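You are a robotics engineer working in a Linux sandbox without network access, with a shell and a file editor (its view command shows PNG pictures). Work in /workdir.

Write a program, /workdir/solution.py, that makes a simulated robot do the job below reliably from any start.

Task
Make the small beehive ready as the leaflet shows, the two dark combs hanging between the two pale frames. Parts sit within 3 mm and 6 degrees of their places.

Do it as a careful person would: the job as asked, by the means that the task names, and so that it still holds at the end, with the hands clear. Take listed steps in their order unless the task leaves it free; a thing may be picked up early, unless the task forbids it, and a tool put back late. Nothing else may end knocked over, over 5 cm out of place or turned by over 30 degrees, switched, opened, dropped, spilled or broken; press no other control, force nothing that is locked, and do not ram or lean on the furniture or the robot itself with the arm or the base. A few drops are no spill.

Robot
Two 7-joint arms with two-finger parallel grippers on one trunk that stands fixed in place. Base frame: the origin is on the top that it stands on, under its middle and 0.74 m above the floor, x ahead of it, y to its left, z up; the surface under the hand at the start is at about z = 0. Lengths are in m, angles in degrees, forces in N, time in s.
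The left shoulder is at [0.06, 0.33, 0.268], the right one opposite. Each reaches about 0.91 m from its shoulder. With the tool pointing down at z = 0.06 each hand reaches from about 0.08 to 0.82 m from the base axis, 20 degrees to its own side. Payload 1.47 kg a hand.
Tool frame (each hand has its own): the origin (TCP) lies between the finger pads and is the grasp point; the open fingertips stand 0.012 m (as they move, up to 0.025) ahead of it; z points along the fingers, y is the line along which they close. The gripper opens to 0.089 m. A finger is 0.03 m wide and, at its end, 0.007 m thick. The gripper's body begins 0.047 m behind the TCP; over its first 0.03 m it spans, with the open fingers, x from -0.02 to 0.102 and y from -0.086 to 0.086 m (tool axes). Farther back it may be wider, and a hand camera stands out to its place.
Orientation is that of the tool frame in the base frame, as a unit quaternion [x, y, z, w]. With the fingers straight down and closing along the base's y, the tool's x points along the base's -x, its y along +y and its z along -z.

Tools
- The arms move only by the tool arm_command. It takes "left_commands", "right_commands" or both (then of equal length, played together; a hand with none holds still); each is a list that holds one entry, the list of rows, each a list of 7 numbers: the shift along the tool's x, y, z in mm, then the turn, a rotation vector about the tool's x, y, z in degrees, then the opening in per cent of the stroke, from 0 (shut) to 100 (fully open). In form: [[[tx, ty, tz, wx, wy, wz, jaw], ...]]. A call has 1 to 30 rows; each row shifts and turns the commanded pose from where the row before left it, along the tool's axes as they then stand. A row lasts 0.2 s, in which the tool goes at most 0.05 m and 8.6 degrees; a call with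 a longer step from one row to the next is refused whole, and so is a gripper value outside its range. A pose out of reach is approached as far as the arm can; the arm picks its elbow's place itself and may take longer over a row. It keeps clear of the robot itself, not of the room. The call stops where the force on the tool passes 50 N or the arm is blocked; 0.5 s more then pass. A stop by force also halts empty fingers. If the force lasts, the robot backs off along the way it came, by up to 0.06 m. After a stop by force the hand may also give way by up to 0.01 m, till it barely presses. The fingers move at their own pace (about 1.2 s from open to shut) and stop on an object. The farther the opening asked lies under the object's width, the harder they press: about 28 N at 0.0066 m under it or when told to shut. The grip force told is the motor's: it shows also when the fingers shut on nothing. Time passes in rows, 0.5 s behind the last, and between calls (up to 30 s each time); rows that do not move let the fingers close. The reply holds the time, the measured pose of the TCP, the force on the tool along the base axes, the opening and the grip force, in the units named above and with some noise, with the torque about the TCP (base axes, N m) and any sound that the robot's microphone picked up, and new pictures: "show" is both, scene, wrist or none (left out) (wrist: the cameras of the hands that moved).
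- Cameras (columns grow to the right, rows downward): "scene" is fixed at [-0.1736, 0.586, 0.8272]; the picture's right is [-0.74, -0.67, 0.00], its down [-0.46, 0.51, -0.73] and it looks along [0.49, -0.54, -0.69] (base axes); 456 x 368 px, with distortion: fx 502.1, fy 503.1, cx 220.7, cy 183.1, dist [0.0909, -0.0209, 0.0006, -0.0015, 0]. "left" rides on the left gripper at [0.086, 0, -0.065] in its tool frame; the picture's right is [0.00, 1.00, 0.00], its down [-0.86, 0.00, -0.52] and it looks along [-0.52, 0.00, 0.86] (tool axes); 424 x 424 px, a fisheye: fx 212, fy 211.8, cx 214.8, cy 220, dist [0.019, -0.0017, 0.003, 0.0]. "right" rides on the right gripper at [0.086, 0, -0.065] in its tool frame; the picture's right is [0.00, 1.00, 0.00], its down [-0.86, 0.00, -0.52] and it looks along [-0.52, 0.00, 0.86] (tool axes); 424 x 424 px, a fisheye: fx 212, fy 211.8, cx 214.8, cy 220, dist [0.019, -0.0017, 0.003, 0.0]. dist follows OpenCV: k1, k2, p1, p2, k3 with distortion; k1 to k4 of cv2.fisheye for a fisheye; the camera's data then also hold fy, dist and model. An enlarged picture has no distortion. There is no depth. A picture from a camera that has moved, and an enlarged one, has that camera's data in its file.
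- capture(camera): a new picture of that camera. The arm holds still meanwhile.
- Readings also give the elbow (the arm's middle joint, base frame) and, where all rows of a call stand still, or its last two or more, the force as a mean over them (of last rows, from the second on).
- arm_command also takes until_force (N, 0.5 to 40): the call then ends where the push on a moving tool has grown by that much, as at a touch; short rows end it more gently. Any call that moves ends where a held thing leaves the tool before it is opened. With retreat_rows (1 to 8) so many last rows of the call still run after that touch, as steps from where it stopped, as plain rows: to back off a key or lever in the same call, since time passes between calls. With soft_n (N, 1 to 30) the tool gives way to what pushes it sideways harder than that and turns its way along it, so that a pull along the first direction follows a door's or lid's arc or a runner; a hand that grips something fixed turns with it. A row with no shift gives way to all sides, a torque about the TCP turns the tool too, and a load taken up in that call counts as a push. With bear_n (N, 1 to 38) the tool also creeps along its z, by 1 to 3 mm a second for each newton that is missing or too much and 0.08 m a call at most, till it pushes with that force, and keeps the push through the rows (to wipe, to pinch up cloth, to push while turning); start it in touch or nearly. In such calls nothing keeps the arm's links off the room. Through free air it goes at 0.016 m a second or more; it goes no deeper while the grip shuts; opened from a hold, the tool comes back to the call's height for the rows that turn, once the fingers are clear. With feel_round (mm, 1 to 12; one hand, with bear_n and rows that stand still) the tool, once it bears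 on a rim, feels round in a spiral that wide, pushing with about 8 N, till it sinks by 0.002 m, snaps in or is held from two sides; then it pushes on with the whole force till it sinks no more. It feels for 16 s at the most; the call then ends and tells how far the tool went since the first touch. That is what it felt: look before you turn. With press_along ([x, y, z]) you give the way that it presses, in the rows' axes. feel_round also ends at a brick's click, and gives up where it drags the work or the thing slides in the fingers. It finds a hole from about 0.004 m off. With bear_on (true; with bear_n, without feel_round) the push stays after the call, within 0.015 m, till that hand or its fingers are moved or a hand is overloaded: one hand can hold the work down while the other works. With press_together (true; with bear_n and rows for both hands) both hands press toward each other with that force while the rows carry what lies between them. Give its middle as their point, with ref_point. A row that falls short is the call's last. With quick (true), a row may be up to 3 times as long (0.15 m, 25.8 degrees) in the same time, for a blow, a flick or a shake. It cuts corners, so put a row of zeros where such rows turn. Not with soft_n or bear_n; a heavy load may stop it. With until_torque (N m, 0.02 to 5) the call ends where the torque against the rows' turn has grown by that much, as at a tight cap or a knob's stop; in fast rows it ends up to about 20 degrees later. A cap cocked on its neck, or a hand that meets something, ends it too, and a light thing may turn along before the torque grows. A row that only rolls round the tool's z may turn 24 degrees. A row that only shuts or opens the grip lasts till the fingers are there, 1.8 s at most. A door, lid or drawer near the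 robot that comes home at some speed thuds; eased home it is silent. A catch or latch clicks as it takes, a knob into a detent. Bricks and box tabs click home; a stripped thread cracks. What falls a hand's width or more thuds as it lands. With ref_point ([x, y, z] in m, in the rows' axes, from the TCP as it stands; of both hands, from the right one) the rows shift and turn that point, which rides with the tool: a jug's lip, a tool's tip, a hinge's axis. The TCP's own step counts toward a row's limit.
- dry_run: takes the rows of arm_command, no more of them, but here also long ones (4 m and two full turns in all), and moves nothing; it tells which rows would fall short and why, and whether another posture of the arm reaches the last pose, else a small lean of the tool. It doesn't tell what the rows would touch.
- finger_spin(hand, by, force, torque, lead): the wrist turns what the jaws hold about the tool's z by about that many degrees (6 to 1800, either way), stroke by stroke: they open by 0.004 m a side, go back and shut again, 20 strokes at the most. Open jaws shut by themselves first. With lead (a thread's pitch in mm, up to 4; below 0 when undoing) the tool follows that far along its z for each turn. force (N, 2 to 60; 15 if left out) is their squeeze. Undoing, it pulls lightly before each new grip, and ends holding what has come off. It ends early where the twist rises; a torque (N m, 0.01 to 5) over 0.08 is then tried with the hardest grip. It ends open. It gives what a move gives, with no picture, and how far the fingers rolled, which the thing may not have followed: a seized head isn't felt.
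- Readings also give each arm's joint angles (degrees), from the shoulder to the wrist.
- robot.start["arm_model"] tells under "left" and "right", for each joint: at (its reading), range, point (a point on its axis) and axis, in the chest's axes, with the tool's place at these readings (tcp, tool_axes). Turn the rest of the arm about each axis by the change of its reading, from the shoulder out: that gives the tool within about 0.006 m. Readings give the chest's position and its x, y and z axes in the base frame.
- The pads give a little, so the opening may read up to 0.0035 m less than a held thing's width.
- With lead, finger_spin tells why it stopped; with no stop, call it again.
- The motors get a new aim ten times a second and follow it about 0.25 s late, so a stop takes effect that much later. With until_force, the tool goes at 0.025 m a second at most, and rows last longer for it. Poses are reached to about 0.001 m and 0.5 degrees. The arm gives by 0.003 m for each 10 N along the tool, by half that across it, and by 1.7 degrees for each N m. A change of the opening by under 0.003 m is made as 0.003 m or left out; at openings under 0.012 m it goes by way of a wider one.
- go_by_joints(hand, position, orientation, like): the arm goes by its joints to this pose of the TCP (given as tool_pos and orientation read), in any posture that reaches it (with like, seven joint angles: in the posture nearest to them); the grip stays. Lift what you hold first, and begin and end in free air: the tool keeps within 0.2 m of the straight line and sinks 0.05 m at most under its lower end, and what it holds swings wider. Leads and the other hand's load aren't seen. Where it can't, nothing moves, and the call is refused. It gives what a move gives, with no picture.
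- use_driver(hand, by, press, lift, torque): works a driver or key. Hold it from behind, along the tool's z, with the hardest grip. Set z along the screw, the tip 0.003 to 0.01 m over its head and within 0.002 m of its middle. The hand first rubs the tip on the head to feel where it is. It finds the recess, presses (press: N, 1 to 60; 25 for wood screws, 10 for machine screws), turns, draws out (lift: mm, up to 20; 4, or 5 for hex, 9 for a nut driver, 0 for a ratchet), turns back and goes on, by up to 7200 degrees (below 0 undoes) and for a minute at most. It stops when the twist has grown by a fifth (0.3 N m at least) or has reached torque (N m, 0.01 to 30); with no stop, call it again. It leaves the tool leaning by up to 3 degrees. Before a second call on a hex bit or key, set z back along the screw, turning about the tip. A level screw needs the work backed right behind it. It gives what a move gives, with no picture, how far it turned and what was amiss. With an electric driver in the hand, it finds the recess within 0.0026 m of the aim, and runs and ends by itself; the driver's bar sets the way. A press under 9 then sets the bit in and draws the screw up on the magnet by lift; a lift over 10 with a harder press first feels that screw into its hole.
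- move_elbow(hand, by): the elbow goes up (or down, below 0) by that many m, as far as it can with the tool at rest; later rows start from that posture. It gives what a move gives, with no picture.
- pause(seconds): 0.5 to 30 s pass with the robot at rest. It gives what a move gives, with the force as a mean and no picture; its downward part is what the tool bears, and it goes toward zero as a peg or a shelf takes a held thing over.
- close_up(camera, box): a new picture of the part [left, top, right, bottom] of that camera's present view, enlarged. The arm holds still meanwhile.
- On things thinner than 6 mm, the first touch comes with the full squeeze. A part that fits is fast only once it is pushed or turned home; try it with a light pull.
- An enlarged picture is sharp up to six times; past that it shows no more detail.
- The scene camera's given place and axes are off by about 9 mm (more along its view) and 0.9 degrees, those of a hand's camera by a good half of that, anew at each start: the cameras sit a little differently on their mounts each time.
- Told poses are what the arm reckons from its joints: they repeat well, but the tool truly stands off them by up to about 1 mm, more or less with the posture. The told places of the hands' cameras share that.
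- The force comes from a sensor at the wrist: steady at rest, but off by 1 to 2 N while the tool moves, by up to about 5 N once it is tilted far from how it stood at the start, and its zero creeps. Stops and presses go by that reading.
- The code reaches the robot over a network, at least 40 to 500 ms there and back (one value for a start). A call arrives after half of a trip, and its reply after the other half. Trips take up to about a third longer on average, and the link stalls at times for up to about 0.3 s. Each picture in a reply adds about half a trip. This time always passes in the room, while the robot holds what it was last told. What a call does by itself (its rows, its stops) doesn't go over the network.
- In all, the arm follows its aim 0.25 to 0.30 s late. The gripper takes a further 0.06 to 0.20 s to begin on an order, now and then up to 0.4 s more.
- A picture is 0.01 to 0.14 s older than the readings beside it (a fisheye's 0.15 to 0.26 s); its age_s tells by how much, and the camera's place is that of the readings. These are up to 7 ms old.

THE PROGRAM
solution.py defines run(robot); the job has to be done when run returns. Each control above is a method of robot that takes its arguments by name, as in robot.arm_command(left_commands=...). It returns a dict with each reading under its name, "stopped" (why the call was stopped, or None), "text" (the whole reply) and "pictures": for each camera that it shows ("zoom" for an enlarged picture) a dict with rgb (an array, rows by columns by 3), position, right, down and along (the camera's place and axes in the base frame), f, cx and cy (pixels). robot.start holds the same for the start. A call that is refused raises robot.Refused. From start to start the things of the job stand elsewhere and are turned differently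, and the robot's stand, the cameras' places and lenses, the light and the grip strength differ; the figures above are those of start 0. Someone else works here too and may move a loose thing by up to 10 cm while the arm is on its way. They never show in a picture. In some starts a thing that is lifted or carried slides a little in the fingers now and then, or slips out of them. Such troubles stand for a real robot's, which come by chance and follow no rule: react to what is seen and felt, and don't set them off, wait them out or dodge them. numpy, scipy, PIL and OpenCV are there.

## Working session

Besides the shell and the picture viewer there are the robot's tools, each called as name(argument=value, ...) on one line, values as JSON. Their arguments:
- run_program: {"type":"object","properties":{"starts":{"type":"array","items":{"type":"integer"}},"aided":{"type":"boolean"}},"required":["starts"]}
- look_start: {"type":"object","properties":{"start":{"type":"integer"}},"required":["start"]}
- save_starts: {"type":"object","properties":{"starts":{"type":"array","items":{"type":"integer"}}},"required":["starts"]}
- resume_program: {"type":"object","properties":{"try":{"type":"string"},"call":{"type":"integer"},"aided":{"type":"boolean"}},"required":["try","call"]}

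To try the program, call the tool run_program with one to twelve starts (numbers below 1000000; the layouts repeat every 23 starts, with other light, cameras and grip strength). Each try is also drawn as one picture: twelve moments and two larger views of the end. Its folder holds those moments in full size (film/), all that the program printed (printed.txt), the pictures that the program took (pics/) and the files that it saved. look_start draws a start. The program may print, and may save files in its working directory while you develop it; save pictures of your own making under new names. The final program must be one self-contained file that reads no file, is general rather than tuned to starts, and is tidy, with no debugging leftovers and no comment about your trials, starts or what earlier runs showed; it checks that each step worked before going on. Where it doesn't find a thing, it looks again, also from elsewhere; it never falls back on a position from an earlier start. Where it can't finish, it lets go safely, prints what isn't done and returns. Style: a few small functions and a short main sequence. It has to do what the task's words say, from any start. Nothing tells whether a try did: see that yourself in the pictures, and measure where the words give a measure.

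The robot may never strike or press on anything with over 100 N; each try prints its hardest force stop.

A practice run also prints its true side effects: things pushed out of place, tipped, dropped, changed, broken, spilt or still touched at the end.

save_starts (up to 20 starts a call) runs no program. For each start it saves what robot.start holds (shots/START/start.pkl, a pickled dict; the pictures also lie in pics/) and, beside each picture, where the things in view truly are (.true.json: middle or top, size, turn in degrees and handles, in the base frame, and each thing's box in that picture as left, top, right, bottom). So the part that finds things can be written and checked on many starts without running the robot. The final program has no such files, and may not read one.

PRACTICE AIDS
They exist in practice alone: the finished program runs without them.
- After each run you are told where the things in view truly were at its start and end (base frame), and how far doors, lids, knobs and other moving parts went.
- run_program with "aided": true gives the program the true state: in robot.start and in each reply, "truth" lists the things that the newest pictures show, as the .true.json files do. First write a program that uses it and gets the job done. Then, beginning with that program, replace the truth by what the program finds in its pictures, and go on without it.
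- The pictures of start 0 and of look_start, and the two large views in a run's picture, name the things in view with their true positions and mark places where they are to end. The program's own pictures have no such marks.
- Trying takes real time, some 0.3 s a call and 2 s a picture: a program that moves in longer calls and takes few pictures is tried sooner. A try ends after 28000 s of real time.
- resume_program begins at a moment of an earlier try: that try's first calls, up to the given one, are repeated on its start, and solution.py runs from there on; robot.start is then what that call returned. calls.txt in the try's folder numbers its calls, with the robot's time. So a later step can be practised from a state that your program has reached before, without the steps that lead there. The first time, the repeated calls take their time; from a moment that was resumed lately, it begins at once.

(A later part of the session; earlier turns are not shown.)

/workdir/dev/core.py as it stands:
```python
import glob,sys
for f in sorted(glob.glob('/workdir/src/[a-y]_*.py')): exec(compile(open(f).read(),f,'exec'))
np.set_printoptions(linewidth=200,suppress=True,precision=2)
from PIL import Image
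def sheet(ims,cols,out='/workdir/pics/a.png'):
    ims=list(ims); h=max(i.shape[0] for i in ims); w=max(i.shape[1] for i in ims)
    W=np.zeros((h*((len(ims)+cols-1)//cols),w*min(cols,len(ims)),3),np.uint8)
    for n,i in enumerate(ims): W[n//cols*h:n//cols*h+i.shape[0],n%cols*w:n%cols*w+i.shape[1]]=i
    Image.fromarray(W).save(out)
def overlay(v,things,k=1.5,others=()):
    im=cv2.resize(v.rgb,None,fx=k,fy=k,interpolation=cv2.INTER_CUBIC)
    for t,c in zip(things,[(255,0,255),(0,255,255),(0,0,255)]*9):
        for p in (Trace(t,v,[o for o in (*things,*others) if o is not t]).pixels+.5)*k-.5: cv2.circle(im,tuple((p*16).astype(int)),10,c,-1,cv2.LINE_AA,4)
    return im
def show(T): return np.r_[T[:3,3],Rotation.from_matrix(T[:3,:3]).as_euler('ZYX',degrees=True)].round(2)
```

run_program(starts=[1,2,3,5,8,10], aided=true)

```text
start 1: the program ran to its end; ended at 790 s after 461 calls; force stops 0; side effects: none; picture: runs/020_start1/film.png
truly, at the start (base frame, m): hive box middle [0.224, 0.133, 0.06], turned -180.0 degrees; foundation frame middle [0.279, 0.318, 0.062], turned -67.0 degrees; comb frame middle [0.247, 0.392, 0.062], turned -67.0 degrees; comb frame middle [0.294, 0.282, 0.062], turned -67.0 degrees; foundation frame middle [0.263, 0.355, 0.062], turned -67.0 degrees; queen excluder middle [0.228, 0.436, 0.061], turned -67.0 degrees; entrance slide middle [0.221, 0.644, 0.005], turned 157.0 degrees; feeder trough middle [0.458, 0.398, 0.049], turned 156.0 degrees; cork float middle [0.424, 0.564, 0.045], turned 80.0 degrees; cork float middle [0.466, 0.243, 0.045], turned 46.0 degrees; crown board middle [0.219, -0.115, 0.012], turned -7.0 degrees; queen cage middle [0.164, -0.283, 0.027], turned -125.0 degrees; feed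 bung middle [0.344, -0.356, 0.01], turned -38.0 degrees; hive roof middle [0.49, -0.089, 0.029], turned -88.0 degrees; frame holder middle [0.255, 0.374, 0.051], turned -67.0 degrees; leaflet middle [0.653, 0.35, 0.133], turned -85.0 degrees
truly, at the end (base frame, m): hive box middle [0.224, 0.133, 0.06], turned -180.0 degrees; foundation frame middle [0.279, 0.318, 0.062], turned -67.0 degrees; comb frame middle [0.247, 0.393, 0.062], turned -66.0 degrees; comb frame middle [0.294, 0.282, 0.062], turned -67.0 degrees; foundation frame middle [0.201, 0.118, 0.066], turned -180.0 degrees; queen excluder middle [0.177, 0.119, 0.061], turned -179.0 degrees; entrance slide middle [0.221, 0.644, 0.005], turned 157.0 degrees; feeder trough middle [0.143, 0.117, 0.061], turned 0.0 degrees; cork float middle [0.143, 0.142, 0.061], turned 90.0 degrees; cork float middle [0.144, 0.089, 0.061], turned -90.0 degrees; crown board middle [0.219, -0.115, 0.012], turned -7.0 degrees; queen cage middle [0.164, -0.283, 0.027], turned -125.0 degrees; feed bung middle [0.344, -0.356, 0.01], turned -38.0 degrees; hive roof middle [0.49, -0.089, 0.029], turned -88.0 degrees; cherry jar middle [0.265, -0.94, 0.041], turned -10.0 degrees; boiler thermometer middle [0.39, -0.98, 0.102], turned -90.0 degrees
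comb: the grip missed
comb: the grip missed
comb: the grip missed
comb: the grip missed
comb: the grip missed
ENDED Trouble('it failed again and again')

start 2: the program ran to its end; ended at 899 s after 562 calls; force stops 0; side effects: none; picture: runs/020_start2/film.png
truly, at the start (base frame, m): hive box middle [0.322, -0.231, 0.06], turned 165.0 degrees; foundation frame middle [0.216, 0.007, 0.062], turned -93.0 degrees; comb frame middle [0.22, 0.087, 0.062], turned -93.0 degrees; comb frame middle [0.214, -0.033, 0.062], turned -93.0 degrees; foundation frame middle [0.218, 0.047, 0.062], turned -93.0 degrees; queen excluder middle [0.222, 0.135, 0.061], turned -93.0 degrees; entrance slide middle [0.441, 0.139, 0.005], turned 64.0 degrees; feeder trough middle [0.421, 0.021, 0.049], turned -159.0 degrees; cork float middle [0.524, 0.146, 0.045], turned -60.0 degrees; cork float middle [0.3, 0.274, 0.045], turned 153.0 degrees; crown board middle [0.12, -0.53, 0.012], turned -19.0 degrees; queen cage middle [0.291, -0.841, 0.027], turned -139.0 degrees; feed bung middle [0.08, -0.672, 0.01], turned -73.0 degrees; hive roof middle [0.432, -0.654, 0.029], turned -112.0 degrees; cage holder middle [0.232, -0.695, 0.025], turned -90.0 degrees; leaflet middle [0.596, -0.22, 0.133], turned -94.0 degrees
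truly, at the end (base frame, m): hive box middle [0.322, -0.231, 0.06], turned 165.0 degrees; foundation frame middle [0.296, -0.24, 0.066], turned -15.0 degrees; comb frame middle [0.22, 0.089, 0.062], turned -91.0 degrees; comb frame middle [0.33, -0.249, 0.066], turned 165.0 degrees; foundation frame middle [0.218, 0.047, 0.062], turned -93.0 degrees; queen excluder middle [0.271, -0.233, 0.061], turned -15.0 degrees; entrance slide middle [0.441, 0.139, 0.005], turned 64.0 degrees; feeder trough middle [0.241, -0.223, 0.061], turned -15.0 degrees; cork float middle [0.236, -0.246, 0.061], turned 165.0 degrees; cork float middle [0.248, -0.198, 0.061], turned -106.0 degrees; crown board middle [0.12, -0.53, 0.012], turned -19.0 degrees; queen cage middle [0.291, -0.841, 0.027], turned -139.0 degrees; feed bung middle [0.08, -0.672, 0.01], turned -73.0 degrees; hive roof middle [0.432, -0.654, 0.029], turned -112.0 degrees; cage holder middle [0.232, -0.695, 0.025], turned -90.0 degrees
comb: the grip missed
comb: the grip missed
comb: the grip missed
comb: the grip missed
comb: the grip missed
comb: the grip missed
ENDED Trouble('it failed again and again')

start 3: the program ran to its end; ended at 767 s after 492 calls; force stops 0; side effects: none; picture: runs/020_start3/film.png
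truly, at the start (base frame, m): hive box middle [0.331, -0.246, 0.06], turned -15.0 degrees; foundation frame middle [0.229, -0.024, 0.062], turned -72.0 degrees; comb frame middle [0.204, 0.052, 0.062], turned -72.0 degrees; comb frame middle [0.241, -0.062, 0.062], turned -72.0 degrees; foundation frame middle [0.216, 0.014, 0.062], turned -72.0 degrees; queen excluder middle [0.19, 0.098, 0.061], turned -72.0 degrees; entrance slide middle [0.45, 0.036, 0.005], turned 93.0 degrees; feeder trough middle [0.403, 0.304, 0.049], turned -73.0 degrees; cork float middle [0.402, -0.063, 0.045], turned -23.0 degrees; cork float middle [0.393, 0.109, 0.045], turned -54.0 degrees; crown board middle [0.183, -0.473, 0.012], turned -176.0 degrees; queen cage middle [0.201, -0.591, 0.027], turned -139.0 degrees; feed bung middle [0.274, -0.743, 0.01], turned 105.0 degrees; hive roof middle [0.512, -0.576, 0.029], turned -97.0 degrees; frame holder middle [0.21, 0.033, 0.051], turned -72.0 degrees; leaflet middle [0.661, -0.141, 0.133], turned -91.0 degrees
truly, at the end (base frame, m): hive box middle [0.332, -0.246, 0.06], turned -15.0 degrees; foundation frame middle [0.229, -0.024, 0.062], turned -72.0 degrees; comb frame middle [0.204, 0.052, 0.062], turned -72.0 degrees; comb frame middle [0.24, -0.061, 0.062], turned -72.0 degrees; foundation frame middle [0.358, -0.239, 0.066], turned 166.0 degrees; queen excluder middle [0.382, -0.244, 0.061], turned -15.0 degrees; entrance slide middle [0.45, 0.036, 0.005], turned 93.0 degrees; feeder trough middle [0.415, -0.253, 0.061], turned 165.0 degrees; cork float middle [0.41, -0.277, 0.061], turned 74.0 degrees; cork float middle [0.421, -0.231, 0.061], turned -105.0 degrees; crown board middle [0.183, -0.473, 0.012], turned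 -176.0 degrees; queen cage middle [0.201, -0.591, 0.027], turned -139.0 degrees; feed bung middle [0.274, -0.743, 0.01], turned 105.0 degrees; hive roof middle [0.512, -0.576, 0.029], turned -97.0 degrees; cage holder middle [0.282, -0.645, 0.025], turned -90.0 degrees
comb: the grip missed
comb: the grip missed
comb: the grip missed
comb: the grip missed
comb: the grip missed
ENDED Trouble('it failed again and again')

start 5: the program ran to its end; ended at 1404 s after 986 calls; force stops 0; side effects: none; picture: runs/020_start5/film.png
truly, at the start (base frame, m): hive box middle [0.349, -0.192, 0.06], turned 91.0 degrees; foundation frame middle [0.294, 0.038, 0.062], turned -86.0 degrees; comb frame middle [0.288, 0.118, 0.062], turned -86.0 degrees; comb frame middle [0.297, -0.001, 0.062], turned -86.0 degrees; foundation frame middle [0.291, 0.078, 0.062], turned -86.0 degrees; queen excluder middle [0.284, 0.166, 0.061], turned -86.0 degrees; entrance slide middle [0.489, 0.157, 0.005], turned -71.0 degrees; feeder trough middle [0.415, 0.001, 0.049], turned -9.0 degrees; cork float middle [0.104, -0.042, 0.045], turned 49.0 degrees; cork float middle [0.382, 0.313, 0.045], turned -97.0 degrees; crown board middle [0.273, -0.48, 0.012], turned -88.0 degrees; queen cage middle [0.32, -0.682, 0.035], turned 169.0 degrees; feed bung middle [0.151, -0.472, 0.01], turned 8.0 degrees; hive roof middle [0.448, -0.58, 0.029], turned -88.0 degrees; frame holder middle [0.289, 0.098, 0.051], turned -86.0 degrees; leaflet middle [0.615, -0.161, 0.133], turned -78.0 degrees
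truly, at the end (base frame, m): hive box middle [0.349, -0.192, 0.06], turned 91.0 degrees; comb frame middle [0.335, -0.242, 0.066], turned 91.0 degrees; feeder trough middle [0.334, -0.112, 0.061], turned 90.0 degrees; crown board middle [0.334, -0.193, 0.124], turned 91.0 degrees; hive roof middle [0.335, -0.192, 0.135], turned -89.0 degrees; cage holder middle [0.268, -0.673, 0.025], turned -82.0 degrees
comb: the grip missed
comb: the grip missed
comb: the grip missed
comb: the grip missed
feed bung: it would not go in
feed bung: it would not go in

start 8: the program ran to its end; ended at 746 s after 470 calls; force stops 0; side effects: none; picture: runs/020_start8/film.png
truly, at the start (base frame, m): hive box middle [0.278, -0.025, 0.06], turned 4.0 degrees; foundation frame middle [0.29, 0.199, 0.062], turned -103.0 degrees; comb frame middle [0.308, 0.277, 0.062], turned -103.0 degrees; comb frame middle [0.282, 0.16, 0.062], turned -103.0 degrees; foundation frame middle [0.299, 0.238, 0.062], turned -103.0 degrees; queen excluder middle [0.319, 0.323, 0.061], turned -103.0 degrees; entrance slide middle [0.329, 0.485, 0.005], turned -140.0 degrees; feeder trough middle [0.224, 0.48, 0.049], turned -54.0 degrees; cork float middle [0.473, -0.006, 0.045], turned -124.0 degrees; cork float middle [0.465, 0.204, 0.045], turned -60.0 degrees; crown board middle [0.287, -0.286, 0.012], turned -89.0 degrees; queen cage middle [0.108, -0.446, 0.027], turned 50.0 degrees; feed bung middle [0.117, -0.216, 0.01], turned -89.0 degrees; hive roof middle [0.468, -0.302, 0.029], turned -90.0 degrees; frame holder middle [0.304, 0.257, 0.051], turned -103.0 degrees; leaflet middle [0.643, 0.099, 0.133], turned -89.0 degrees
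truly, at the end (base frame, m): hive box middle [0.278, -0.025, 0.06], turned 4.0 degrees; foundation frame middle [0.29, 0.199, 0.062], turned -103.0 degrees; comb frame middle [0.309, 0.278, 0.062], turned -102.0 degrees; comb frame middle [0.282, 0.16, 0.062], turned -103.0 degrees; foundation frame middle [0.3, -0.008, 0.066], turned 4.0 degrees; queen excluder middle [0.326, -0.007, 0.061], turned -176.0 degrees; entrance slide middle [0.329, 0.485, 0.005], turned -140.0 degrees; feeder trough middle [0.357, -0.005, 0.061], turned -176.0 degrees; cork float middle [0.356, 0.019, 0.061], turned -86.0 degrees; cork float middle [0.359, -0.032, 0.061], turned 3.0 degrees; crown board middle [0.287, -0.286, 0.012], turned -89.0 degrees; queen cage middle [0.108, -0.446, 0.027], turned 50.0 degrees; feed bung middle [0.117, -0.216, 0.01], turned -89.0 degrees; hive roof middle [0.468, -0.302, 0.029], turned -90.0 degrees
comb: the fingers met something
comb: the grip missed
comb: the grip missed
comb: the grip missed
comb: the grip missed
ENDED Trouble('it failed again and again')

start 10: the program ran to its end; ended at 766 s after 494 calls; force stops 0; side effects: none; picture: runs/020_start10/film.png
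truly, at the start (base frame, m): hive box middle [0.345, -0.215, 0.06], turned -170.0 degrees; foundation frame middle [0.213, 0.004, 0.062], turned -74.0 degrees; comb frame middle [0.191, 0.081, 0.062], turned -74.0 degrees; comb frame middle [0.224, -0.035, 0.062], turned -74.0 degrees; foundation frame middle [0.202, 0.042, 0.062], turned -74.0 degrees; queen excluder middle [0.178, 0.127, 0.061], turned -74.0 degrees; entrance slide middle [0.464, 0.229, 0.005], turned -141.0 degrees; feeder trough middle [0.46, 0.022, 0.049], turned -176.0 degrees; cork float middle [0.475, -0.071, 0.045], turned 99.0 degrees; cork float middle [0.175, 0.281, 0.045], turned 47.0 degrees; crown board middle [0.275, -0.49, 0.012], turned -90.0 degrees; queen cage middle [0.242, -0.67, 0.027], turned -75.0 degrees; feed bung middle [0.11, -0.518, 0.01], turned 7.0 degrees; hive roof middle [0.447, -0.528, 0.029], turned -86.0 degrees; leaflet middle [0.689, -0.191, 0.133], turned -90.0 degrees; frame holder middle [0.197, 0.061, 0.051], turned -74.0 degrees
truly, at the end (base frame, m): hive box middle [0.344, -0.215, 0.06], turned -170.0 degrees; foundation frame middle [0.213, 0.004, 0.062], turned -74.0 degrees; comb frame middle [0.191, 0.081, 0.062], turned -74.0 degrees; comb frame middle [0.224, -0.032, 0.062], turned -76.0 degrees; foundation frame middle [0.324, -0.233, 0.066], turned 9.0 degrees; queen excluder middle [0.298, -0.238, 0.061], turned 10.0 degrees; entrance slide middle [0.464, 0.229, 0.005], turned -141.0 degrees; feeder trough middle [0.266, -0.243, 0.061], turned 10.0 degrees; cork float middle [0.27, -0.268, 0.061], turned -170.0 degrees; cork float middle [0.261, -0.218, 0.061], turned -171.0 degrees; crown board middle [0.275, -0.49, 0.012], turned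 -90.0 degrees; queen cage middle [0.242, -0.67, 0.027], turned -75.0 degrees; feed bung middle [0.11, -0.518, 0.01], turned 7.0 degrees; hive roof middle [0.447, -0.528, 0.029], turned -86.0 degrees; cage holder middle [0.282, -0.645, 0.025], turned -90.0 degrees
feeder trough: it slid in the fingers
comb: the grip missed
comb: the grip missed
comb: the grip missed
comb: the grip missed
comb: the grip missed
ENDED Trouble('it failed again and again')
```

```bash
cd /workdir; for s in 1 5; do echo == $s; sed 's/  */ /g' runs/020_start$s/log.txt | grep -E -B1 "TROUBLE|SLIP" | grep -v "^--" | cut -c1-150 | head -24; done; for s in 1 2 3 5 8 10; do sed 's/  */ /g' runs/020_start$s/log.txt | grep -E "SLIP|done"; done | cut -c1-120
```

```text
== 1
 429.6 l ar 1 [252.3 394.2 120.7 23.1 10.5 179.8] gap 20.1 F [-0.2 0. 0.1] 
 429.6 TROUBLE the grip missed
 505.4 l ar 1 [248. 392.2 118.5 23. 0.5 179.5] gap 20.1 F [-0.1 0.2 0.3] 
 505.4 TROUBLE the grip missed
 582.0 l ar 1 [252.4 394.4 120.3 23.1 11. 179.6] gap 20.1 F [0.2 0.1 0. ] 
 582.0 TROUBLE the grip missed
 660.9 l ar 1 [247.2 392.2 117.7 23.4 0.9 179.8] gap 20.1 F [ 0.4 -0.1 0. ] 
 660.9 TROUBLE the grip missed
 738.2 l ar 1 [251.3 395.1 119.8 23.6 10.9 179.7] gap 20.1 F [ 0.5 0.1 -0.1] 
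 738.2 TROUBLE the grip missed
 790.2 fit#351 cage stand [107, 105, 106, 102] share 0.67 d [-0. 0. 0. 0. 0. -0.] at [ 285.1 -244.1 1.5 -89.9 0. 0. ] 
 790.2 TROUBLE it failed again and again
== 5
 407.4 l ar 1 [ 297.1 -0.5 116.8 -175.8 -0.6 -179.9] gap 20.1 F [-0.2 0.2 0.4] 
 407.4 TROUBLE the grip missed
 478.4 l ar 1 [ 295.9 -1.2 117.2 4.2 0.5 -179.9] gap 20.1 F [-0.1 -0.3 0.3] 
 478.4 TROUBLE the grip missed
 606.0 l ar 1 [ 288.6 118.4 116.6 -175.9 -0.3 180. ] gap 20.1 F [-0.2 0. 0.2] 
 606.0 TROUBLE the grip missed
 679.5 l ar 1 [ 286.3 117.8 117.2 4.1 0.3 -180. ] gap 20.1 F [-0.1 0.3 0. ] 
 679.5 TROUBLE the grip missed
1082.0 r ar 1 [ 339.9 -104.6 160.5 31.2 25.1 179.5] gap 35.5 F [ 0.1 -0.2 -0.6] 
1082.0 TROUBLE it would not go in
1222.5 r ar 2 [337.6 -99.4 161.5 61.6 26.9 179.3] gap 35.5 F [ 0.2 0.2 -0.1] 
1222.5 TROUBLE it would not go in
 191.3 done queen excluder [-1.7 -0.6 0.2 -0.4 0.4 0.2]
 247.8 done feeder trough [-1.1 -0.8 0.9 0. 0.1 -0.1]
 309.5 done float [ 1.4 0.7 0.8 -0.3 -0.1 0.2]
 364.1 done float [ 0.2 -0.1 0.7 -0. 0.6 0.1]
 414.8 done pale frame [ 0.4 0.3 0.2 -0.4 -0.1 -0.2]
 175.5 done queen excluder [-1.4 0. 0.2 0.3 0.4 -0.1]
 237.3 done feeder trough [-0.4 -0.4 0.1 -0.5 0.2 0.3]
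 290.6 done float [ 0.9 -0.9 1. -0.7 -0.4 0.4]
 353.1 done float [-0.6 -0.4 -0.2 0.5 0. -0.4]
 401.8 done pale frame [ 0.1 -0.1 -0. -0.8 0.4 0.3]
 523.1 done comb [ 0.3 0.3 0.1 -0.8 0.1 0. ]
 151.2 SLIP queen excluder by [ 0.7 -0.3 2.8] tilt 1 dyaw 0 z 202
 181.3 done queen excluder [-0.9 0.7 0.4 0.2 0.5 0.3]
 208.1 SLIP feeder trough by [1.1 0.1 4.1] tilt 0 dyaw -0 z 198
 210.6 SLIP feeder trough by [1. 0.2 4. ] tilt 1 dyaw 0 z 206
 230.1 SLIP feeder trough by [1. 0.6 6. ] tilt 0 dyaw 0 z 61
 235.1 done feeder trough [ 1.8 0.2 0.6 -0.1 -0.4 0. ]
 290.2 done float [-1.1 -0.6 0.3 0.6 0.4 -0.1]
 343.6 done float [-0.4 -0.3 0.6 -0.2 -0.4 -0. ]
 398.3 done pale frame [ 0.4 0.1 -0. -0.1 -0.7 0.5]
 188.9 done queen excluder [-0.7 0.7 0.2 0.3 0.1 0.3]
 241.0 done feeder trough [ 0.4 0.2 0.6 0.2 -0.6 0.6]
 299.6 done float [-0.7 -0.8 0.7 -0.7 0.3 0.2]
 351.1 done float [-1.7 -0.5 0.6 0.2 0.2 -0.4]
 394.1 done pale frame [-0.3 -0.1 -0.1 0.1 -0. -0.1]
 584.2 done comb [-0.7 -0.8 0.2 0.4 0.2 -0. ]
 782.4 done comb [-0. 0.5 0.1 1. -0.2 0.4]
 826.8 done pale frame [0.2 0.6 0.6 0.1 0.3 0.1]
 910.8 done entrance slide [-0.8 -0.1 0.3 0.6 -0.1 0.3]
 954.9 done crown board [ 0.1 -0.1 0.1 0. -0. 0.1]
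1301.1 done feed bung [ 0.1 1.1 -0.7 -0. -0.1 0.2]
1353.5 done queen cage [ 0.5 -0.8 -1. 1. -0.2 -0.3]
1397.8 done roof [ 1.7 -0.7 1.1 0. -0.6 0.2]
 172.7 done queen excluder [-1.9 0.4 0.4 -0.2 0.6 -0.2]
 224.4 done feeder trough [-0.6 0.2 0.2 0.4 0. -0.5]
 275.1 done float [-0.5 -0.2 0.6 0.3 0.2 -0.1]
 325.5 done float [-0.8 1. 0.7 0.3 0. -0. ]
 380.8 done pale frame [-0. 0.3 -0.1 0. 0.3 -0.5]
 182.0 done queen excluder [ 1. -0.2 0.4 -0.4 -0.7 -0. ]
 255.6 done feeder trough [ 0.4 -0.4 0. -0.2 0.1 0.1]
 305.7 done float [0.3 1.1 0.7 0.3 0.1 0.1]
 353.4 done float [ 1. 0.8 0.1 0.2 0.2 -0.2]
 400.6 done pale frame [ 0.9 0.4 0.1 -0. -0.3 0. ]
```

```bash
cd /workdir; for d in runs/01[3-7]_* runs/020_*; do echo "$d: $(grep -c done $d/log.txt) done; $(sed 's/  */ /g' $d/log.txt | grep SLIP | sed 's/ tilt.* z / z/; s/SLIP//' | tr '\n' ';')"; done | cut -c1-420; sed 's/  */ /g' runs/020_start5/log.txt | awk '$1>1020 && $1<1083' | grep -v "fit#" | cut -c1-130 | head -50
```

```text
runs/013_start0: 0 done; 
runs/013_start10: 0 done; 
runs/013_start2: 0 done; 
runs/013_start5: 0 done; 
runs/014_start0: 0 done; 
runs/014_start5: 0 done; 
runs/015_start0: 0 done; 
runs/016_start0: 2 done; 
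runs/016_start10: 0 done; 
runs/016_start5: 9 done; 
runs/017_start0: 13 done;  377.8  comb by [0.9 1.2 2.4] z196; 445.9  comb by [ 1.2 -1.7 -0.7] z199; 759.2  roof by [2. 1.1 0.3] z183;
runs/017_start1: 7 done; 
runs/017_start10: 3 done;  201.7  feeder trough by [0.4 0.1 3.1] z61;
runs/017_start2: 2 done;  408.5  float by [-0.4 0.4 3. ] z343;
runs/017_start3: 4 done;  188.7  feeder trough by [0.9 0.3 4. ] z211; 342.6  pale frame by [ 6.7 3.8 85.9] z128;
runs/017_start4: 8 done; 
runs/017_start5: 11 done;  295.5  float by [0.2 2.2 0.3] z135; 382.7  comb by [-0.7 2.1 -0.6] z200; 448.9  comb by [1. 2. 0.7] z199;
runs/017_start8: 0 done; 
runs/020_start1: 5 done; 
runs/020_start10: 5 done; 
runs/020_start2: 6 done; 
runs/020_start3: 5 done;  151.2  queen excluder by [ 0.7 -0.3 2.8] z202; 208.1  feeder trough by [1.1 0.1 4.1] z198; 210.6  feeder trough by [1. 0.2 4. ] z206; 230.1  feeder trough by [1. 0.6 6. ] z61;
runs/020_start5: 13 done; 
runs/020_start8: 5 done; 
1020.3 r ar 1 [ 340. -106.8 161. 30.1 24.8 179.9] gap 35.5 F [ 0.4 -0.4 -0.7] 
1022.0 r ar 4 3 [ 340.2 -106.7 156. 30.1 24.8 179.9] gap 35.5 F [ 0.4 -0.2 0.1] STOP row 4 (right hand): touch
1023.0 r ar 2 [ 340.1 -106.7 161.2 30.1 24.8 179.9] gap 35.5 F [ 0.4 0.2 -0.5] 
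1025.5 r ar 1 [ 340.2 -106.8 161.1 31.6 25.3 -179.7] gap 35.5 F [ 0.7 0.2 -0.4] 
1026.9 r ar 4 3 [ 340.2 -106.5 156.2 31.6 25.3 -179.7] gap 35.5 F [-0.2 -0.4 1.5] 
1027.7 r ar 1 5 [ 340.1 -106.4 156.1 31.6 25.3 -179.7] gap 35.5 F [-0.8 -0.7 2.6] 
1028.6 r ar 15 3 [ 340. -106.3 155.9 31.6 25.3 -179.7] gap 35.5 F [0.1 0. 0.3] STOP row 2 (right hand): touch
1029.6 r ar 2 [ 340.4 -106.5 161. 31.6 25.3 -179.7] gap 35.5 F [ 0.5 0.1 -0.3] 
1032.2 r ar 1 [ 340.8 -107.2 161.1 30.4 24.8 179.9] gap 35.5 F [ 0.3 0. -0.5] 
1033.0 r ar 1 [ 342.1 -107.7 160.9 30.3 24.8 180. ] gap 35.5 F [ 0.3 0.3 -0.4] 
1033.7 r ar 1 [ 341.1 -107.6 161. 30.3 24.8 180. ] gap 35.5 F [ 0.4 0.3 -0.6] 
1035.1 r ar 4 3 [ 341.1 -107.3 156.1 30.2 24.8 179.9] gap 35.5 F [ 0.1 -0.2 0.1] 
1035.9 r ar 1 5 [ 341.2 -107.2 156.1 30.2 24.8 179.9] gap 35.5 F [-0.5 -0.5 2.2] 
1036.9 r ar 15 3 [ 341.3 -107.1 156.1 30.3 24.8 180. ] gap 35.5 F [0.3 0.3 0. ] STOP row 2 (right hand): touch
1037.9 r ar 2 [ 341.3 -107.4 161.2 30.3 24.8 180. ] gap 35.5 F [ 0.5 0.4 -0.8] 
1040.5 r ar 1 [ 340.2 -106.9 161. 30.7 25.1 179.4] gap 35.5 F [ 0.5 0.1 -0.5] 
1041.2 r ar 1 [ 340.3 -106.9 161. 30.7 25.1 179.4] gap 35.5 F [ 0.6 0. -0.5] 
1042.0 r ar 1 [ 340.2 -106.8 161. 31. 25.2 -179.7] gap 35.5 F [ 0.5 -0.3 -0.2] 
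1043.4 r ar 4 3 [ 340. -107. 155.9 31. 25.2 -179.7] gap 35.5 F [ 0.2 0.2 -0.2] 
1044.2 r ar 1 5 [ 340.1 -106.7 155.7 31. 25.2 -179.7] gap 35.5 F [-0.5 0.4 1.5] 
1045.4 r ar 15 3 [ 339.8 -106.7 155.4 31. 25.2 -179.7] gap 35.5 F [-0.3 0.3 0. ] STOP row 3 (right hand): touch
1046.4 r ar 2 [ 339.9 -106.7 160.6 31. 25.1 -179.6] gap 35.5 F [ 0.3 0.1 -0.7] 
1049.0 r ar 1 [ 341.9 -104.8 161.8 30.7 25.1 179.4] gap 35.5 F [ 0.5 0.3 -0.3] 
1050.7 r ar 5 3 [ 342.1 -105.4 156.3 30.7 25.1 179.4] gap 35.5 F [0.2 0. 0.2] STOP row 5 (right hand): touch
1051.5 r ar 1 [ 341.7 -105.5 160.6 30.7 25.1 179.4] gap 35.5 F [ 0.3 0.1 -0.5] 
1054.0 r ar 1 [ 340.3 -105.1 162. 30.3 24.8 180. ] gap 35.5 F [ 0.6 -0.1 -0.6] 
1054.8 r ar 1 [ 340.2 -105. 161.9 30.9 24.7 179.9] gap 35.5 F [ 0.5 0.2 -0.5] 
1056.7 r ar 5 3 [ 340.2 -104.9 156.1 30.9 24.8 -180. ] gap 35.5 F [ 0.4 -0.1 0.2] STOP row 5 (right hand): touch
1057.7 r ar 2 [ 340.1 -105.3 161.6 30.7 24.8 180. ] gap 35.5 F [ 0.4 -0.1 -0.2] 
1060.2 r ar 1 [ 340.9 -108.4 160.4 30.8 25.5 180. ] gap 35.5 F [ 0.2 0. -0.2] 
1061.0 r ar 1 [ 340.7 -108.1 160.5 30.7 25.1 179.4] gap 35.5 F [ 0.5 0.2 -0.3] 
1062.7 r ar 4 3 [ 340.9 -108.4 156. 30.7 25.1 179.4] gap 35.5 F [0.5 0. 0.6] STOP row 4 (right hand): touch
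1063.7 r ar 2 [ 340.8 -108.3 161.6 30.7 25.1 179.4] gap 35.5 F [ 0.5 0.2 -0.7] 
1066.2 r ar 1 [ 342.2 -105.3 161.3 30.8 25.4 179.9] gap 35.5 F [ 0.3 0.1 -0.7] 
1067.0 r ar 1 [ 343.1 -106.7 161.3 30.8 25.4 179.9] gap 35.5 F [ 0.2 0.1 -0.8] 
1068.8 r ar 5 3 [ 343.5 -106.6 156. 30.8 25.4 179.9] gap 35.5 F [ 0.2 -0.1 -0.3] STOP row 5 (right hand): touch
1069.9 r ar 2 [ 343.3 -106.8 161.9 30.8 25.4 179.9] gap 35.5 F [ 0.4 0.2 -0.7] 
1072.5 r ar 1 [ 339.2 -105.9 160.4 30.8 25.5 179.8] gap 35.5 F [ 0.4 0.3 -0.4] 
1073.9 r ar 4 3 [ 339.9 -106. 155.8 30.8 25.4 179.9] gap 35.5 F [ 0.6 -0.1 -0.4] 
1074.7 r ar 1 5 [ 339.5 -105.9 155. 30.8 25.4 179.9] gap 35.5 F [0.1 0.2 0.7] 
1075.9 r ar 14 3 [ 339.4 -105.9 155. 30.8 25.4 179.9] gap 35.5 F [0.2 0. 0.2] STOP row 3 (right hand): touch
1076.8 r ar 2 [ 339.3 -106. 161.1 30.8 25.4 179.9] gap 35.5 F [ 0.4 -0.1 -0.4] 
1079.4 r ar 1 [ 340.3 -104.1 161.3 31.2 25.1 179.5] gap 35.5 F [ 0.3 -0.2 -0.7] 
1081.3 r ar 5 3 [ 340. -104.1 156.1 31.2 25.1 179.5] gap 35.5 F [0.2 0. 0. ] STOP row 5 (right hand): touch
1082.0 r ar 1 [ 339.9 -104.6 160.5 31.2 25.1 179.5] gap 35.5 F [ 0.1 -0.2 -0.6] 
1082.0 TROUBLE it would not go in
1082.8 r ar 1 [ 339.9 -104.6 160.6 31.2 25.1 179.5] gap 35.5 F [ 0. 0. -0.6] 
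```

```bash
cd /workdir; sed 's/  */ /g' runs/020_start5/log.txt | awk '$1>954 && $1<1000' | cut -c1-150; echo ...;  sed 's/  */ /g' runs/020_start5/log.txt | awk '$1>1275 && $1<1302' | cut -c1-150
```

```text
 954.9 fit#494* hive [128] share 0.75 d [-0.1 0. -0.3 0. 0. 0.1] at [ 334.4 -192.8 0.3 90.6 0. 0. ] 
 954.9 fit#495 hive [128] share 0.75 d [-0. 0. -0. 0. 0. 0.] at [ 334.3 -192.8 0.2 90.7 0. 0. ] 
 954.9 fit#496* hive [128] share 0.75 d [-0.1 0.1 -0.3 0. 0. 0.1] at [ 334.4 -192.8 0.3 90.7 0. 0. ] 
 954.9 fit#497 hive [128] share 0.75 d [-0. 0. -0. 0. 0. 0.] at [ 334.3 -192.8 0.2 90.7 0. 0. ] 
 954.9 fit#498* crown board [128] share 0.69 d [-0.4 -0.1 0.1 -0.1 -0. 0.1] at [ 334.5 -192.7 112.4 90.7 -0. 0. ] 
 954.9 fit#499 crown board [128] share 0.70 d [-0.1 -0. -0. 0. -0. 0. ] at [ 334.4 -192.7 112.3 90.7 -0. 0. ] 
 954.9 fit#500* crown board [128] share 0.70 d [-0.5 -0.2 0.1 -0.1 -0.1 0.2] at [ 334.4 -192.7 112.3 90.7 -0. -0. ] 
 954.9 fit#501 crown board [128] share 0.70 d [-0. 0. -0. -0. 0. 0.] at [ 334.4 -192.7 112.3 90.7 -0. -0. ] 
 954.9 done crown board [ 0.1 -0.1 0.1 0. -0. 0.1]
 954.9 ===== feed bung [ 152.5 -472.9 1.1 0.8 0. 0. ]
 960.3 r ar 1 [ 332.4 -175.7 230.7 0.3 0.5 -179.9] gap 44.4 F [ 0.1 -0.4 0.2] 
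 962.8 r go 0 [ 187.1 -531.3 182.3 -59.1 24.1 180. ] gap 44.4 F [ 0.4 -0.4 -0.3] [-56 -22 -2 145 0 81 1] 
 963.9 fit#502* feed bung [129] share 0.74 d [ 0.5 -0.2 0.7 0.2 0.2 -0.3] at [ 153. -473.1 1.8 0.5 0.2 0.2] 
 966.1 r ar 6 [ 164. -490.9 74. -59.9 24.4 179.8] gap 44.4 F [ 0.4 -0.2 -0.5] 
 967.1 fit#503* feed bung [130] share 0.61 d [-0.2 0.6 -0.4 -0.3 -0.1 -0.1] at [ 152.8 -472.5 1.4 0.4 0.1 -0.1] 
 967.1 fit#504 feed bung [130] share 0.60 d [-0.1 0.1 -0.1 -0. -0. -0.1] at [ 152.7 -472.4 1.3 0.3 0.1 -0.1] 
 967.1 fit#505* feed bung [130] share 0.61 d [-0.2 0.7 -0.5 -0.2 -0.1 -2.2] at [ 152.7 -472.4 1.3 -1.7 0.1 -0.1] 
 967.1 fit#506 feed bung [130] share 0.61 d [-0. 0. -0. -0. -0. -0.1] at [ 152.7 -472.4 1.3 -1.8 0.1 -0.1] 
 967.1 fit#507 feed bung [129, 130] share 0.60 d [ 0.2 -0.6 0.3 0. 0. -0.1] at [ 153. -473. 1.6 0.2 0.1 -0.1] 
 968.4 r ar 1 [ 159.3 -484. 59.3 -59.6 24. -179.9] gap 44.4 F [ 0.3 -0.4 -0.8] 
 970.6 r ar 8 4 [ 154.4 -475.4 37.6 -59.5 23.9 179.9] gap 44.4 F [ 0.4 -0.3 -0.5] 
 971.8 r ar 1 [ 154.4 -475.4 37.7 -59.6 23.9 180. ] gap 35.5 F [ 0.5 -0.5 0.3] 
 973.6 r ar 6 [ 155. -475.9 62. -59.6 23.8 180. ] gap 35.5 F [ 0.6 -0.4 -0.7] 
 976.4 r ar 11 [ 155.4 -475.5 191.4 -59.4 23.9 -180. ] gap 35.5 F [ 0.2 -0.3 -0.9] 
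 979.4 r go 0 [ 345.5 -99.9 203.7 30.9 23.9 -179.7] gap 35.5 F [ 0.2 0.2 -0.3] [ 29 1 8 118 3 84 6] 
 980.4 fit#508* hive [131] share 0.69 d [ 0.8 0.7 -0.2 0. 0. 0.1] at [ 335.1 -192.2 0. 90.8 0. 0. ] 
 980.4 fit#509 hive [131] share 0.69 d [ 0.1 0.1 -0. 0. 0. 0. ] at [ 335.2 -192.1 0. 90.8 0. 0. ] 
 980.4 fit#510* hive [131] share 0.69 d [ 0.9 0.7 -0.1 0. 0. 0.1] at [ 335.2 -192.1 0.1 90.8 0. 0. ] 
 980.4 fit#511 hive [131] share 0.68 d [ 0. 0. -0. 0. 0. -0.] at [ 335.2 -192.1 0.1 90.8 0. 0. ] 
 982.0 r ar 1 [ 335.2 -109.9 192.3 30.8 23.9 -179.7] gap 35.5 F [ 0.4 0.1 -0.4] 
 983.1 fit#512* crown board [132] share 0.80 d [ 0.2 0.8 -0.4 -0. 0. -0.2] at [ 335.5 -191.2 111.7 90.6 -0. 0. ] 
 983.1 fit#513 crown board [132] share 0.79 d [ 0. 0. -0. 0. -0. 0.] at [ 335.5 -191.2 111.7 90.7 -0. 0. ] 
 983.1 fit#514* crown board [132] share 0.78 d [ 0.5 0.9 -0.3 -0. -0. -0.1] at [ 335.8 -191.1 111.8 90.8 -0. 0. ] 
 983.1 fit#515 crown board [132] share 0.78 d [-0. -0. -0. 0. -0. -0.] at [ 335.7 -191.1 111.8 90.7 -0. 0. ] 
 983.1 fit#516* feed bung [131, 132] share 0.55 d [ 0.9 -0.1 -0.1 0.1 0.2 0. ] at [ 331.8 -111.4 155.9 90.7 -0.3 -0.1] 
 983.1 fit#517 feed bung [131, 132] share 0.56 d [ 0.4 -0. -0.1 0. -0.1 0. ] at [ 331.5 -111.6 155.8 90.7 -0.2 -0.1] 
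 983.1 fit#518* feed bung [131, 132] share 0.56 d [ 1.5 -0.1 -0.3 0.1 -0. 0. ] at [ 331.2 -111.7 155.7 90.7 -0.2 0. ] 
 983.1 fit#519 feed bung [131, 132] share 0.56 d [ 0. 0. -0. 0. -0. 0.] at [ 331.2 -111.8 155.7 90.7 -0.2 0. ] 
 984.9 r ar 1 [ 338.5 -108. 192. 30.7 24.2 179.8] gap 35.5 F [ 0.3 0.2 -0.3] 
 986.7 r ar 6 5 [ 338.2 -108.2 163.3 30.7 24.3 179.9] gap 35.5 F [ 0.7 0.2 -0.2] 
 987.7 fit#520* crown board [133] share 0.73 d [ 0.4 0.3 0.5 0. -0. -0.2] at [ 335.9 -190.9 112.2 90.5 -0. 0. ] 
 987.7 fit#521 crown board [133] share 0.74 d [ 0.1 0. 0. -0. -0. 0. ] at [ 336. -190.9 112.3 90.5 -0. 0. ] 
 987.7 fit#522* crown board [133] share 0.78 d [ 1. 0.3 0.6 0. -0. 0.2] at [ 336.5 -190.9 112.3 90.9 -0. 0. ] 
 987.7 fit#523 crown board [133] share 0.78 d [ 0. 0. 0. -0. 0. 0.] at [ 336.5 -190.9 112.3 90.9 -0. 0. ] 
 987.7 fit#524* feed bung [133] share 0.53 d [ 0.4 0.1 0.4 0.1 0.1 -0. ] at [ 334.5 -110.6 127.7 90.7 0.3 -0.1] 
 987.7 fit#525 feed bung [133] share 0.54 d [ 0. -0. -0. 0. -0. -0.] at [ 334.4 -110.6 127.7 90.7 0.3 -0.1] 
 987.7 fit#526* feed bung [133] share 0.53 d [ 0.5 0.1 0.4 0.1 0.1 -0. ] at [ 334.4 -110.6 127.7 90.7 0.3 -0.1] 
 987.7 fit#527 feed bung [133] share 0.55 d [-0. 0. 0. 0. -0. -0.] at [ 334.4 -110.6 127.7 90.7 0.3 -0.1] 
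 989.2 r ar 1 [ 339.2 -106.9 161.1 30.8 23.9 -179.8] gap 35.5 F [ 0.3 0.1 -0.5] 
 990.8 r ar 5 3 [ 338.6 -106.9 155.3 30.9 23.9 -179.7] gap 35.5 F [0.1 0. 1.3] 
 991.5 r ar 1 5 [ 338.5 -106.8 155.1 30.8 23.9 -179.8] gap 35.5 F [-0.1 -0.1 2.8] 
 992.6 r ar 15 3 [ 338.4 -106.8 155. 30.8 23.9 -179.8] gap 35.5 F [0.6 0.1 0.2] STOP row 2 (right hand): touch
 993.6 r ar 2 [ 339.2 -106.7 160.7 30.8 23.9 -179.8] gap 35.5 F [ 0.5 0.4 -0.7] 
 994.7 fit#528* crown board [134] share 0.77 d [ 0.4 0.2 0.1 0. -0. -0. ] at [ 336.3 -190.7 112.4 90.5 -0. 0. ] 
 994.7 fit#529 crown board [134] share 0.77 d [ 0. 0. 0. 0. -0. 0.] at [ 336.4 -190.7 112.4 90.5 -0. 0. ] 
 994.7 fit#530* crown board [134] share 0.76 d [ 0.6 0.2 0.2 0. -0. 0.1] at [ 336.6 -190.7 112.4 90.6 -0. 0. ] 
 994.7 fit#531 crown board [134] share 0.77 d [ 0. 0. -0. -0. -0. 0.] at [ 336.6 -190.7 112.4 90.6 -0. 0. ] 
 994.7 fit#532* feed bung [134] share 0.57 d [ 0.4 0.2 -0.3 0.1 0. -0. ] at [ 335.1 -109.3 124.5 90.7 -0.1 -0.2] 
 994.7 fit#533 feed bung [134] share 0.58 d [ 0.1 -0. -0. 0. -0. -0. ] at [ 335. -109.3 124.4 90.7 -0.1 -0.2] 
 994.7 fit#534* feed bung [134] share 0.58 d [ 0.6 0.2 -0.4 0.1 -0. -0. ] at [ 334.9 -109.4 124.4 90.6 -0.1 -0.2] 
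 994.7 fit#535 feed bung [134] share 0.58 d [ 0. 0. -0. 0. 0. -0.] at [ 334.9 -109.4 124.4 90.6 -0.1 -0.2] 
 996.1 r ar 1 [ 340.1 -108.4 160.6 30.4 24.2 -179.4] gap 35.5 F [ 0.2 0.1 -0.1] 
 996.9 r ar 1 [ 339.8 -107.9 161.7 30.7 24.2 179.8] gap 35.5 F [ 0.6 0.1 -0.3] 
 997.7 r ar 1 [ 340.1 -108.1 161.7 30.3 23.9 -179.8] gap 35.5 F [ 0.4 0.3 -0.3] 
 999.5 r ar 5 3 [ 339.6 -107.6 156.1 30.3 23.9 -179.8] gap 35.5 F [ 0.5 -0.2 -0.1] STOP row 5 (right hand): touch
...
1275.7 r ar 1 [ 333.6 -121. 161. -89.7 27. 178.9] gap 35.2 F [-0.1 0. -0.4] 
1277.3 r ar 4 3 [ 333.9 -120.8 156.2 -89.5 27. 179. ] gap 35.2 F [ 0.1 -0.3 0.4] STOP row 4 (right hand): touch
1278.1 r ar 1 [ 333.4 -121. 161.1 -89.7 27. 178.9] gap 35.2 F [-0.1 -0.2 -0.5] 
1279.1 fit#808* crown board [179] share 0.54 d [ 0.1 0.1 -0.3 -0. -0. -0.1] at [ 335.1 -195. 112.2 90.3 -0. 0. ] 
1279.1 fit#809 crown board [179] share 0.54 d [ 0. 0. -0. -0. -0. -0.] at [ 335.1 -194.9 112.2 90.3 -0. 0. ] 
1279.1 fit#810* crown board [179] share 0.55 d [ 0.2 0.2 -0.4 -0. -0. -0. ] at [ 335.2 -194.9 112.2 90.4 -0. 0. ] 
1279.1 fit#811 crown board [179] share 0.54 d [ 0. 0. -0. 0. -0. 0.] at [ 335.2 -194.9 112.2 90.4 -0. 0. ] 
1279.1 fit#812* feed bung [179] share 0.57 d [ 0.1 -0.3 -0. -0.1 0.4 -0. ] at [ 334.5 -114.9 124.9 -29.8 0.1 -0.3] 
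1279.1 fit#813 feed bung [179] share 0.58 d [ 0. -0. -0. -0. 0. -0.] at [ 334.5 -114.9 124.9 -29.8 0.1 -0.3] 
1279.1 fit#814* feed bung [179] share 0.58 d [ 0.1 -0.3 -0. -0.1 0.4 -0. ] at [ 334.5 -114.9 124.9 -29.8 0. -0.3] 
1279.1 fit#815 feed bung [179] share 0.58 d [-0. -0. 0. -0. -0. -0.] at [ 334.5 -114.9 124.9 -29.8 0. -0.3] 
1280.6 r ar 1 [ 334.6 -120.2 161. -89.3 27.4 179.6] gap 35.2 F [ 0.2 -0.1 -0.4] 
1281.3 r ar 1 [ 334.9 -120.2 160.9 -89.6 27.5 179.1] gap 35.2 F [ 0.1 -0.2 -0.3] 
1283.1 r ar 5 3 [ 335. -119.7 156.1 -89.6 27.5 179.1] gap 35.2 F [ 0.3 -0.1 0.1] STOP row 5 (right hand): touch
1283.9 r ar 1 [ 334.6 -120. 160.6 -89.6 27.4 179. ] gap 35.2 F [ 0.3 0. -0.2] 
1285.0 fit#816* crown board [180] share 0.63 d [-0. -0.1 0.4 -0. -0. 0.1] at [ 335. -195.1 112.6 90.4 -0. 0. ] 
1285.0 fit#817 crown board [180] share 0.64 d [ 0. -0. 0. -0. 0. -0.] at [ 335. -195.1 112.6 90.4 -0. 0. ] 
1285.0 fit#818* crown board [180] share 0.64 d [-0.1 -0.1 0.4 -0. -0. 0.1] at [ 335. -195.1 112.6 90.3 -0. 0. ] 
1285.0 fit#819 crown board [180] share 0.64 d [ 0. -0. 0. -0. 0. 0.] at [ 335. -195.1 112.7 90.3 -0. 0. ] 
1285.0 fit#820* feed bung [180] share 0.57 d [ 0.2 0.1 0.4 0. 0.3 -0. ] at [ 335.7 -113.5 124.9 -29.7 -0. -0.1] 
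1285.0 fit#821 feed bung [180] share 0.58 d [-0.1 0. 0. 0. 0. -0. ] at [ 335.7 -113.6 124.9 -29.7 -0. -0.1] 
1285.0 fit#822* feed bung [180] share 0.58 d [ 0.1 0.1 0.5 0. 0.4 -0. ] at [ 335.7 -113.7 124.9 -29.7 -0. -0.1] 
1285.0 fit#823 feed bung [180] share 0.58 d [-0. -0. 0. 0. 0. -0.] at [ 335.7 -113.7 124.9 -29.7 -0. -0.1] 
1286.6 r ar 1 [ 332.7 -119.7 160.7 -89.5 27.5 179.1] gap 35.2 F [ 0. 0.2 -0.4] 
1289.1 r ar 4 3 [ 332. -120. 155.9 -89.5 27.5 179.1] gap 35.2 F [-0.3 0.5 0.6] STOP row 4 (right hand): touch
1289.9 r ar 1 [ 331.6 -120.3 160.2 -89.6 27.4 179. ] gap 35.2 F [ 0.1 -0.2 -0.1] 
1291.0 fit#824* crown board [181] share 0.58 d [-0.3 -0.3 -0.3 -0. -0. 0.2] at [ 334.7 -195.4 112.3 90.5 -0. 0. ] 
1291.0 fit#825 crown board [181] share 0.59 d [-0. -0. 0. 0. 0. -0.] at [ 334.7 -195.4 112.3 90.5 -0. 0. ] 
1291.0 fit#826* crown board [181] share 0.62 d [-0.6 -0.6 -0.2 0. -0. -0. ] at [ 334.4 -195.7 112.5 90.3 -0. 0. ] 
1291.0 fit#827 crown board [181] share 0.63 d [-0. 0. -0. 0. 0. -0.] at [ 334.4 -195.7 112.5 90.3 -0. 0. ] 
1291.0 fit#828* feed bung [181] share 0.57 d [-0. -0. -0.3 -0.1 0. -0. ] at [ 332.6 -113.9 124.3 -29.7 -0.1 -0.1] 
1291.0 fit#829 feed bung [181] share 0.58 d [ 0. 0. -0. -0. -0. -0.] at [ 332.6 -113.8 124.3 -29.7 -0.1 -0.1] 
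1291.0 fit#830* feed bung [181] share 0.57 d [-0. -0. -0.3 -0.1 0. -0. ] at [ 332.6 -113.9 124.3 -29.7 -0.1 -0.1] 
1291.0 fit#831 feed bung [181] share 0.58 d [ 0. -0. -0. -0. -0. -0.] at [ 332.6 -113.8 124.3 -29.7 -0.1 -0.1] 
1292.5 r ar 1 [ 332.8 -119. 161.4 -89. 27.4 179. ] gap 35.2 F [ 0.1 -0.1 -0.2] 
1294.0 r ar 5 3 [ 333.7 -118.7 154.5 -89.1 27.5 179.1] gap 35.2 F [0.4 0.2 0. ] 
1296.1 r ar 14 3 [ 333.5 -118.8 149.6 -89.1 27.5 179.1] gap 35.2 F [0.5 0. 0.1] STOP row 7 (right hand): touch
1297.2 r ar 1 [ 333.5 -118.8 149.5 -89.1 27.5 179.1] gap 44.4 F [ 0.5 -0.1 -0.5] 
1298.8 r ar 5 [ 333.6 -130.1 171. -89.1 27.5 179.1] gap 44.4 F [ 0.2 0.1 -0.4] 
1300.0 r ar 3 [ 335.1 -158.1 223.9 -89. 27.5 179.1] gap 44.4 F [0.2 0.1 0.1] 
1301.1 fit#832* hive [182] share 0.80 d [ 0.1 -0.1 -0.3 0. 0. 0.6] at [ 335.2 -192.6 -0.5 90.9 0. 0. ] 
1301.1 fit#833 hive [182] share 0.79 d [-0. -0.1 -0. 0. 0. 0.1] at [ 335.2 -192.7 -0.6 90.9 0. 0. ] 
1301.1 fit#834* hive [182] share 0.78 d [ 0.1 -0.4 -0.3 0. 0. 0.7] at [ 335.2 -192.9 -0.6 90.9 0. 0. ] 
1301.1 fit#835 hive [182] share 0.79 d [ 0. -0. -0. 0. 0. 0.] at [ 335.2 -192.9 -0.6 90.9 0. 0. ] 
1301.1 fit#836* feed bung [182] share 0.66 d [ 0.1 -0.4 -0.5 0.1 -0. 0. ] at [ 333.7 -113.2 114. -28.6 -0. -0. ] 
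1301.1 fit#837 feed bung [182] share 0.66 d [ 0. -0.1 -0.2 0. -0. 0. ] at [ 333.7 -113.3 113.9 -28.6 -0. -0. ] 
1301.1 fit#838* feed bung [182] share 0.67 d [ 0.2 -0.9 -0.5 0.2 -0.1 0. ] at [ 333.8 -113.7 114. -28.6 -0.1 0.1] 
1301.1 fit#839 feed bung [182] share 0.67 d [ 0. -0. -0. 0. -0. 0.] at [ 333.8 -113.7 114. -28.6 -0.1 0.1] 
1301.1 done feed bung [ 0.1 1.1 -0.7 -0. -0.1 0.2]
1301.1 ===== queen cage [ 321.3 -683.5 7.2 1.4 0. 0. ]
```

```bash
cd /workdir/dev; cat cmp.py | head -30; grep -E "fit#.* hive .*\] +\[" ../runs/020_start5/log.txt | head -4 | sed 's/  */ /g'; K=1.1 C=3 OMP_NUM_THREADS=1 python3 logs.py 20 5 515+519 523+527 827+831
```

```text
from logs import *
NM={'pale frame':'foundation frame','comb':'comb frame','float':'cork float','roof':'hive roof'}
def compare(L,only=None):
    last={}
    for i,f in enumerate(L['fits']): last[(f['views'][-1],f['name'])]=i
    first={}
    for i,f in enumerate(L['fits']): first.setdefault((f['views'][-1],f['name']),i)
    for (n,name),i in last.items():
        if name=='hive' or (only and only not in name): continue
        f=L['fits'][i]; sh=globals()[f['shape']]; mid=(sh.low+sh.high)/2; T0=L['fits'][first[n,name]]['T0']
        tr=[t for t in L['views'][n]['truth'] or [] if t['name']==NM.get(name,name)]
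        if not tr: continue
        t=min(tr,key=lambda t:norm(np.multiply(t['centre'],1000)-apply(f['T'],mid))); c=np.multiply(t['centre'],1000); R=L['views'][n]['T'][:3,:3]
        print('v%d #%d %-15s'%(n,i,name),'z%4.0f'%c[2],'true-prior(tool)',((c-apply(T0,mid))@R).round(1),'true-fit',((c-apply(f['T'],mid))@R).round(1),'dyaw %.0f'%wrap(t['yaw']-show(f['T'])[3],min(sh.period,180)),'tilt',t['tilt'],'share %.2f'%f['share'])
if __name__=='__main__': compare(load(*sys.argv[1:3]),*sys.argv[3:])
 75.5 fit#3 hive [12, 13, 14, 7, 8, 9, 10, 11] share 0.64 d [-0.1 0.1 -0. 0. 0. 0.2] at [ 334.8 -191.9 0. 90.6 0. 0. ] [ 3.8 -5. -1.1 -0. -0.1 -0.4]
 96.5 fit#7 hive [15, 16, 17, 2, 3, 4, 5, 6] share 0.66 d [-0.2 -0.1 0. 0. 0. -0.3] at [ 333.9 -191.4 0. 90.6 0. 0. ] [ 1. -1.1 1.3 0.5 -0.4 0.1]
```

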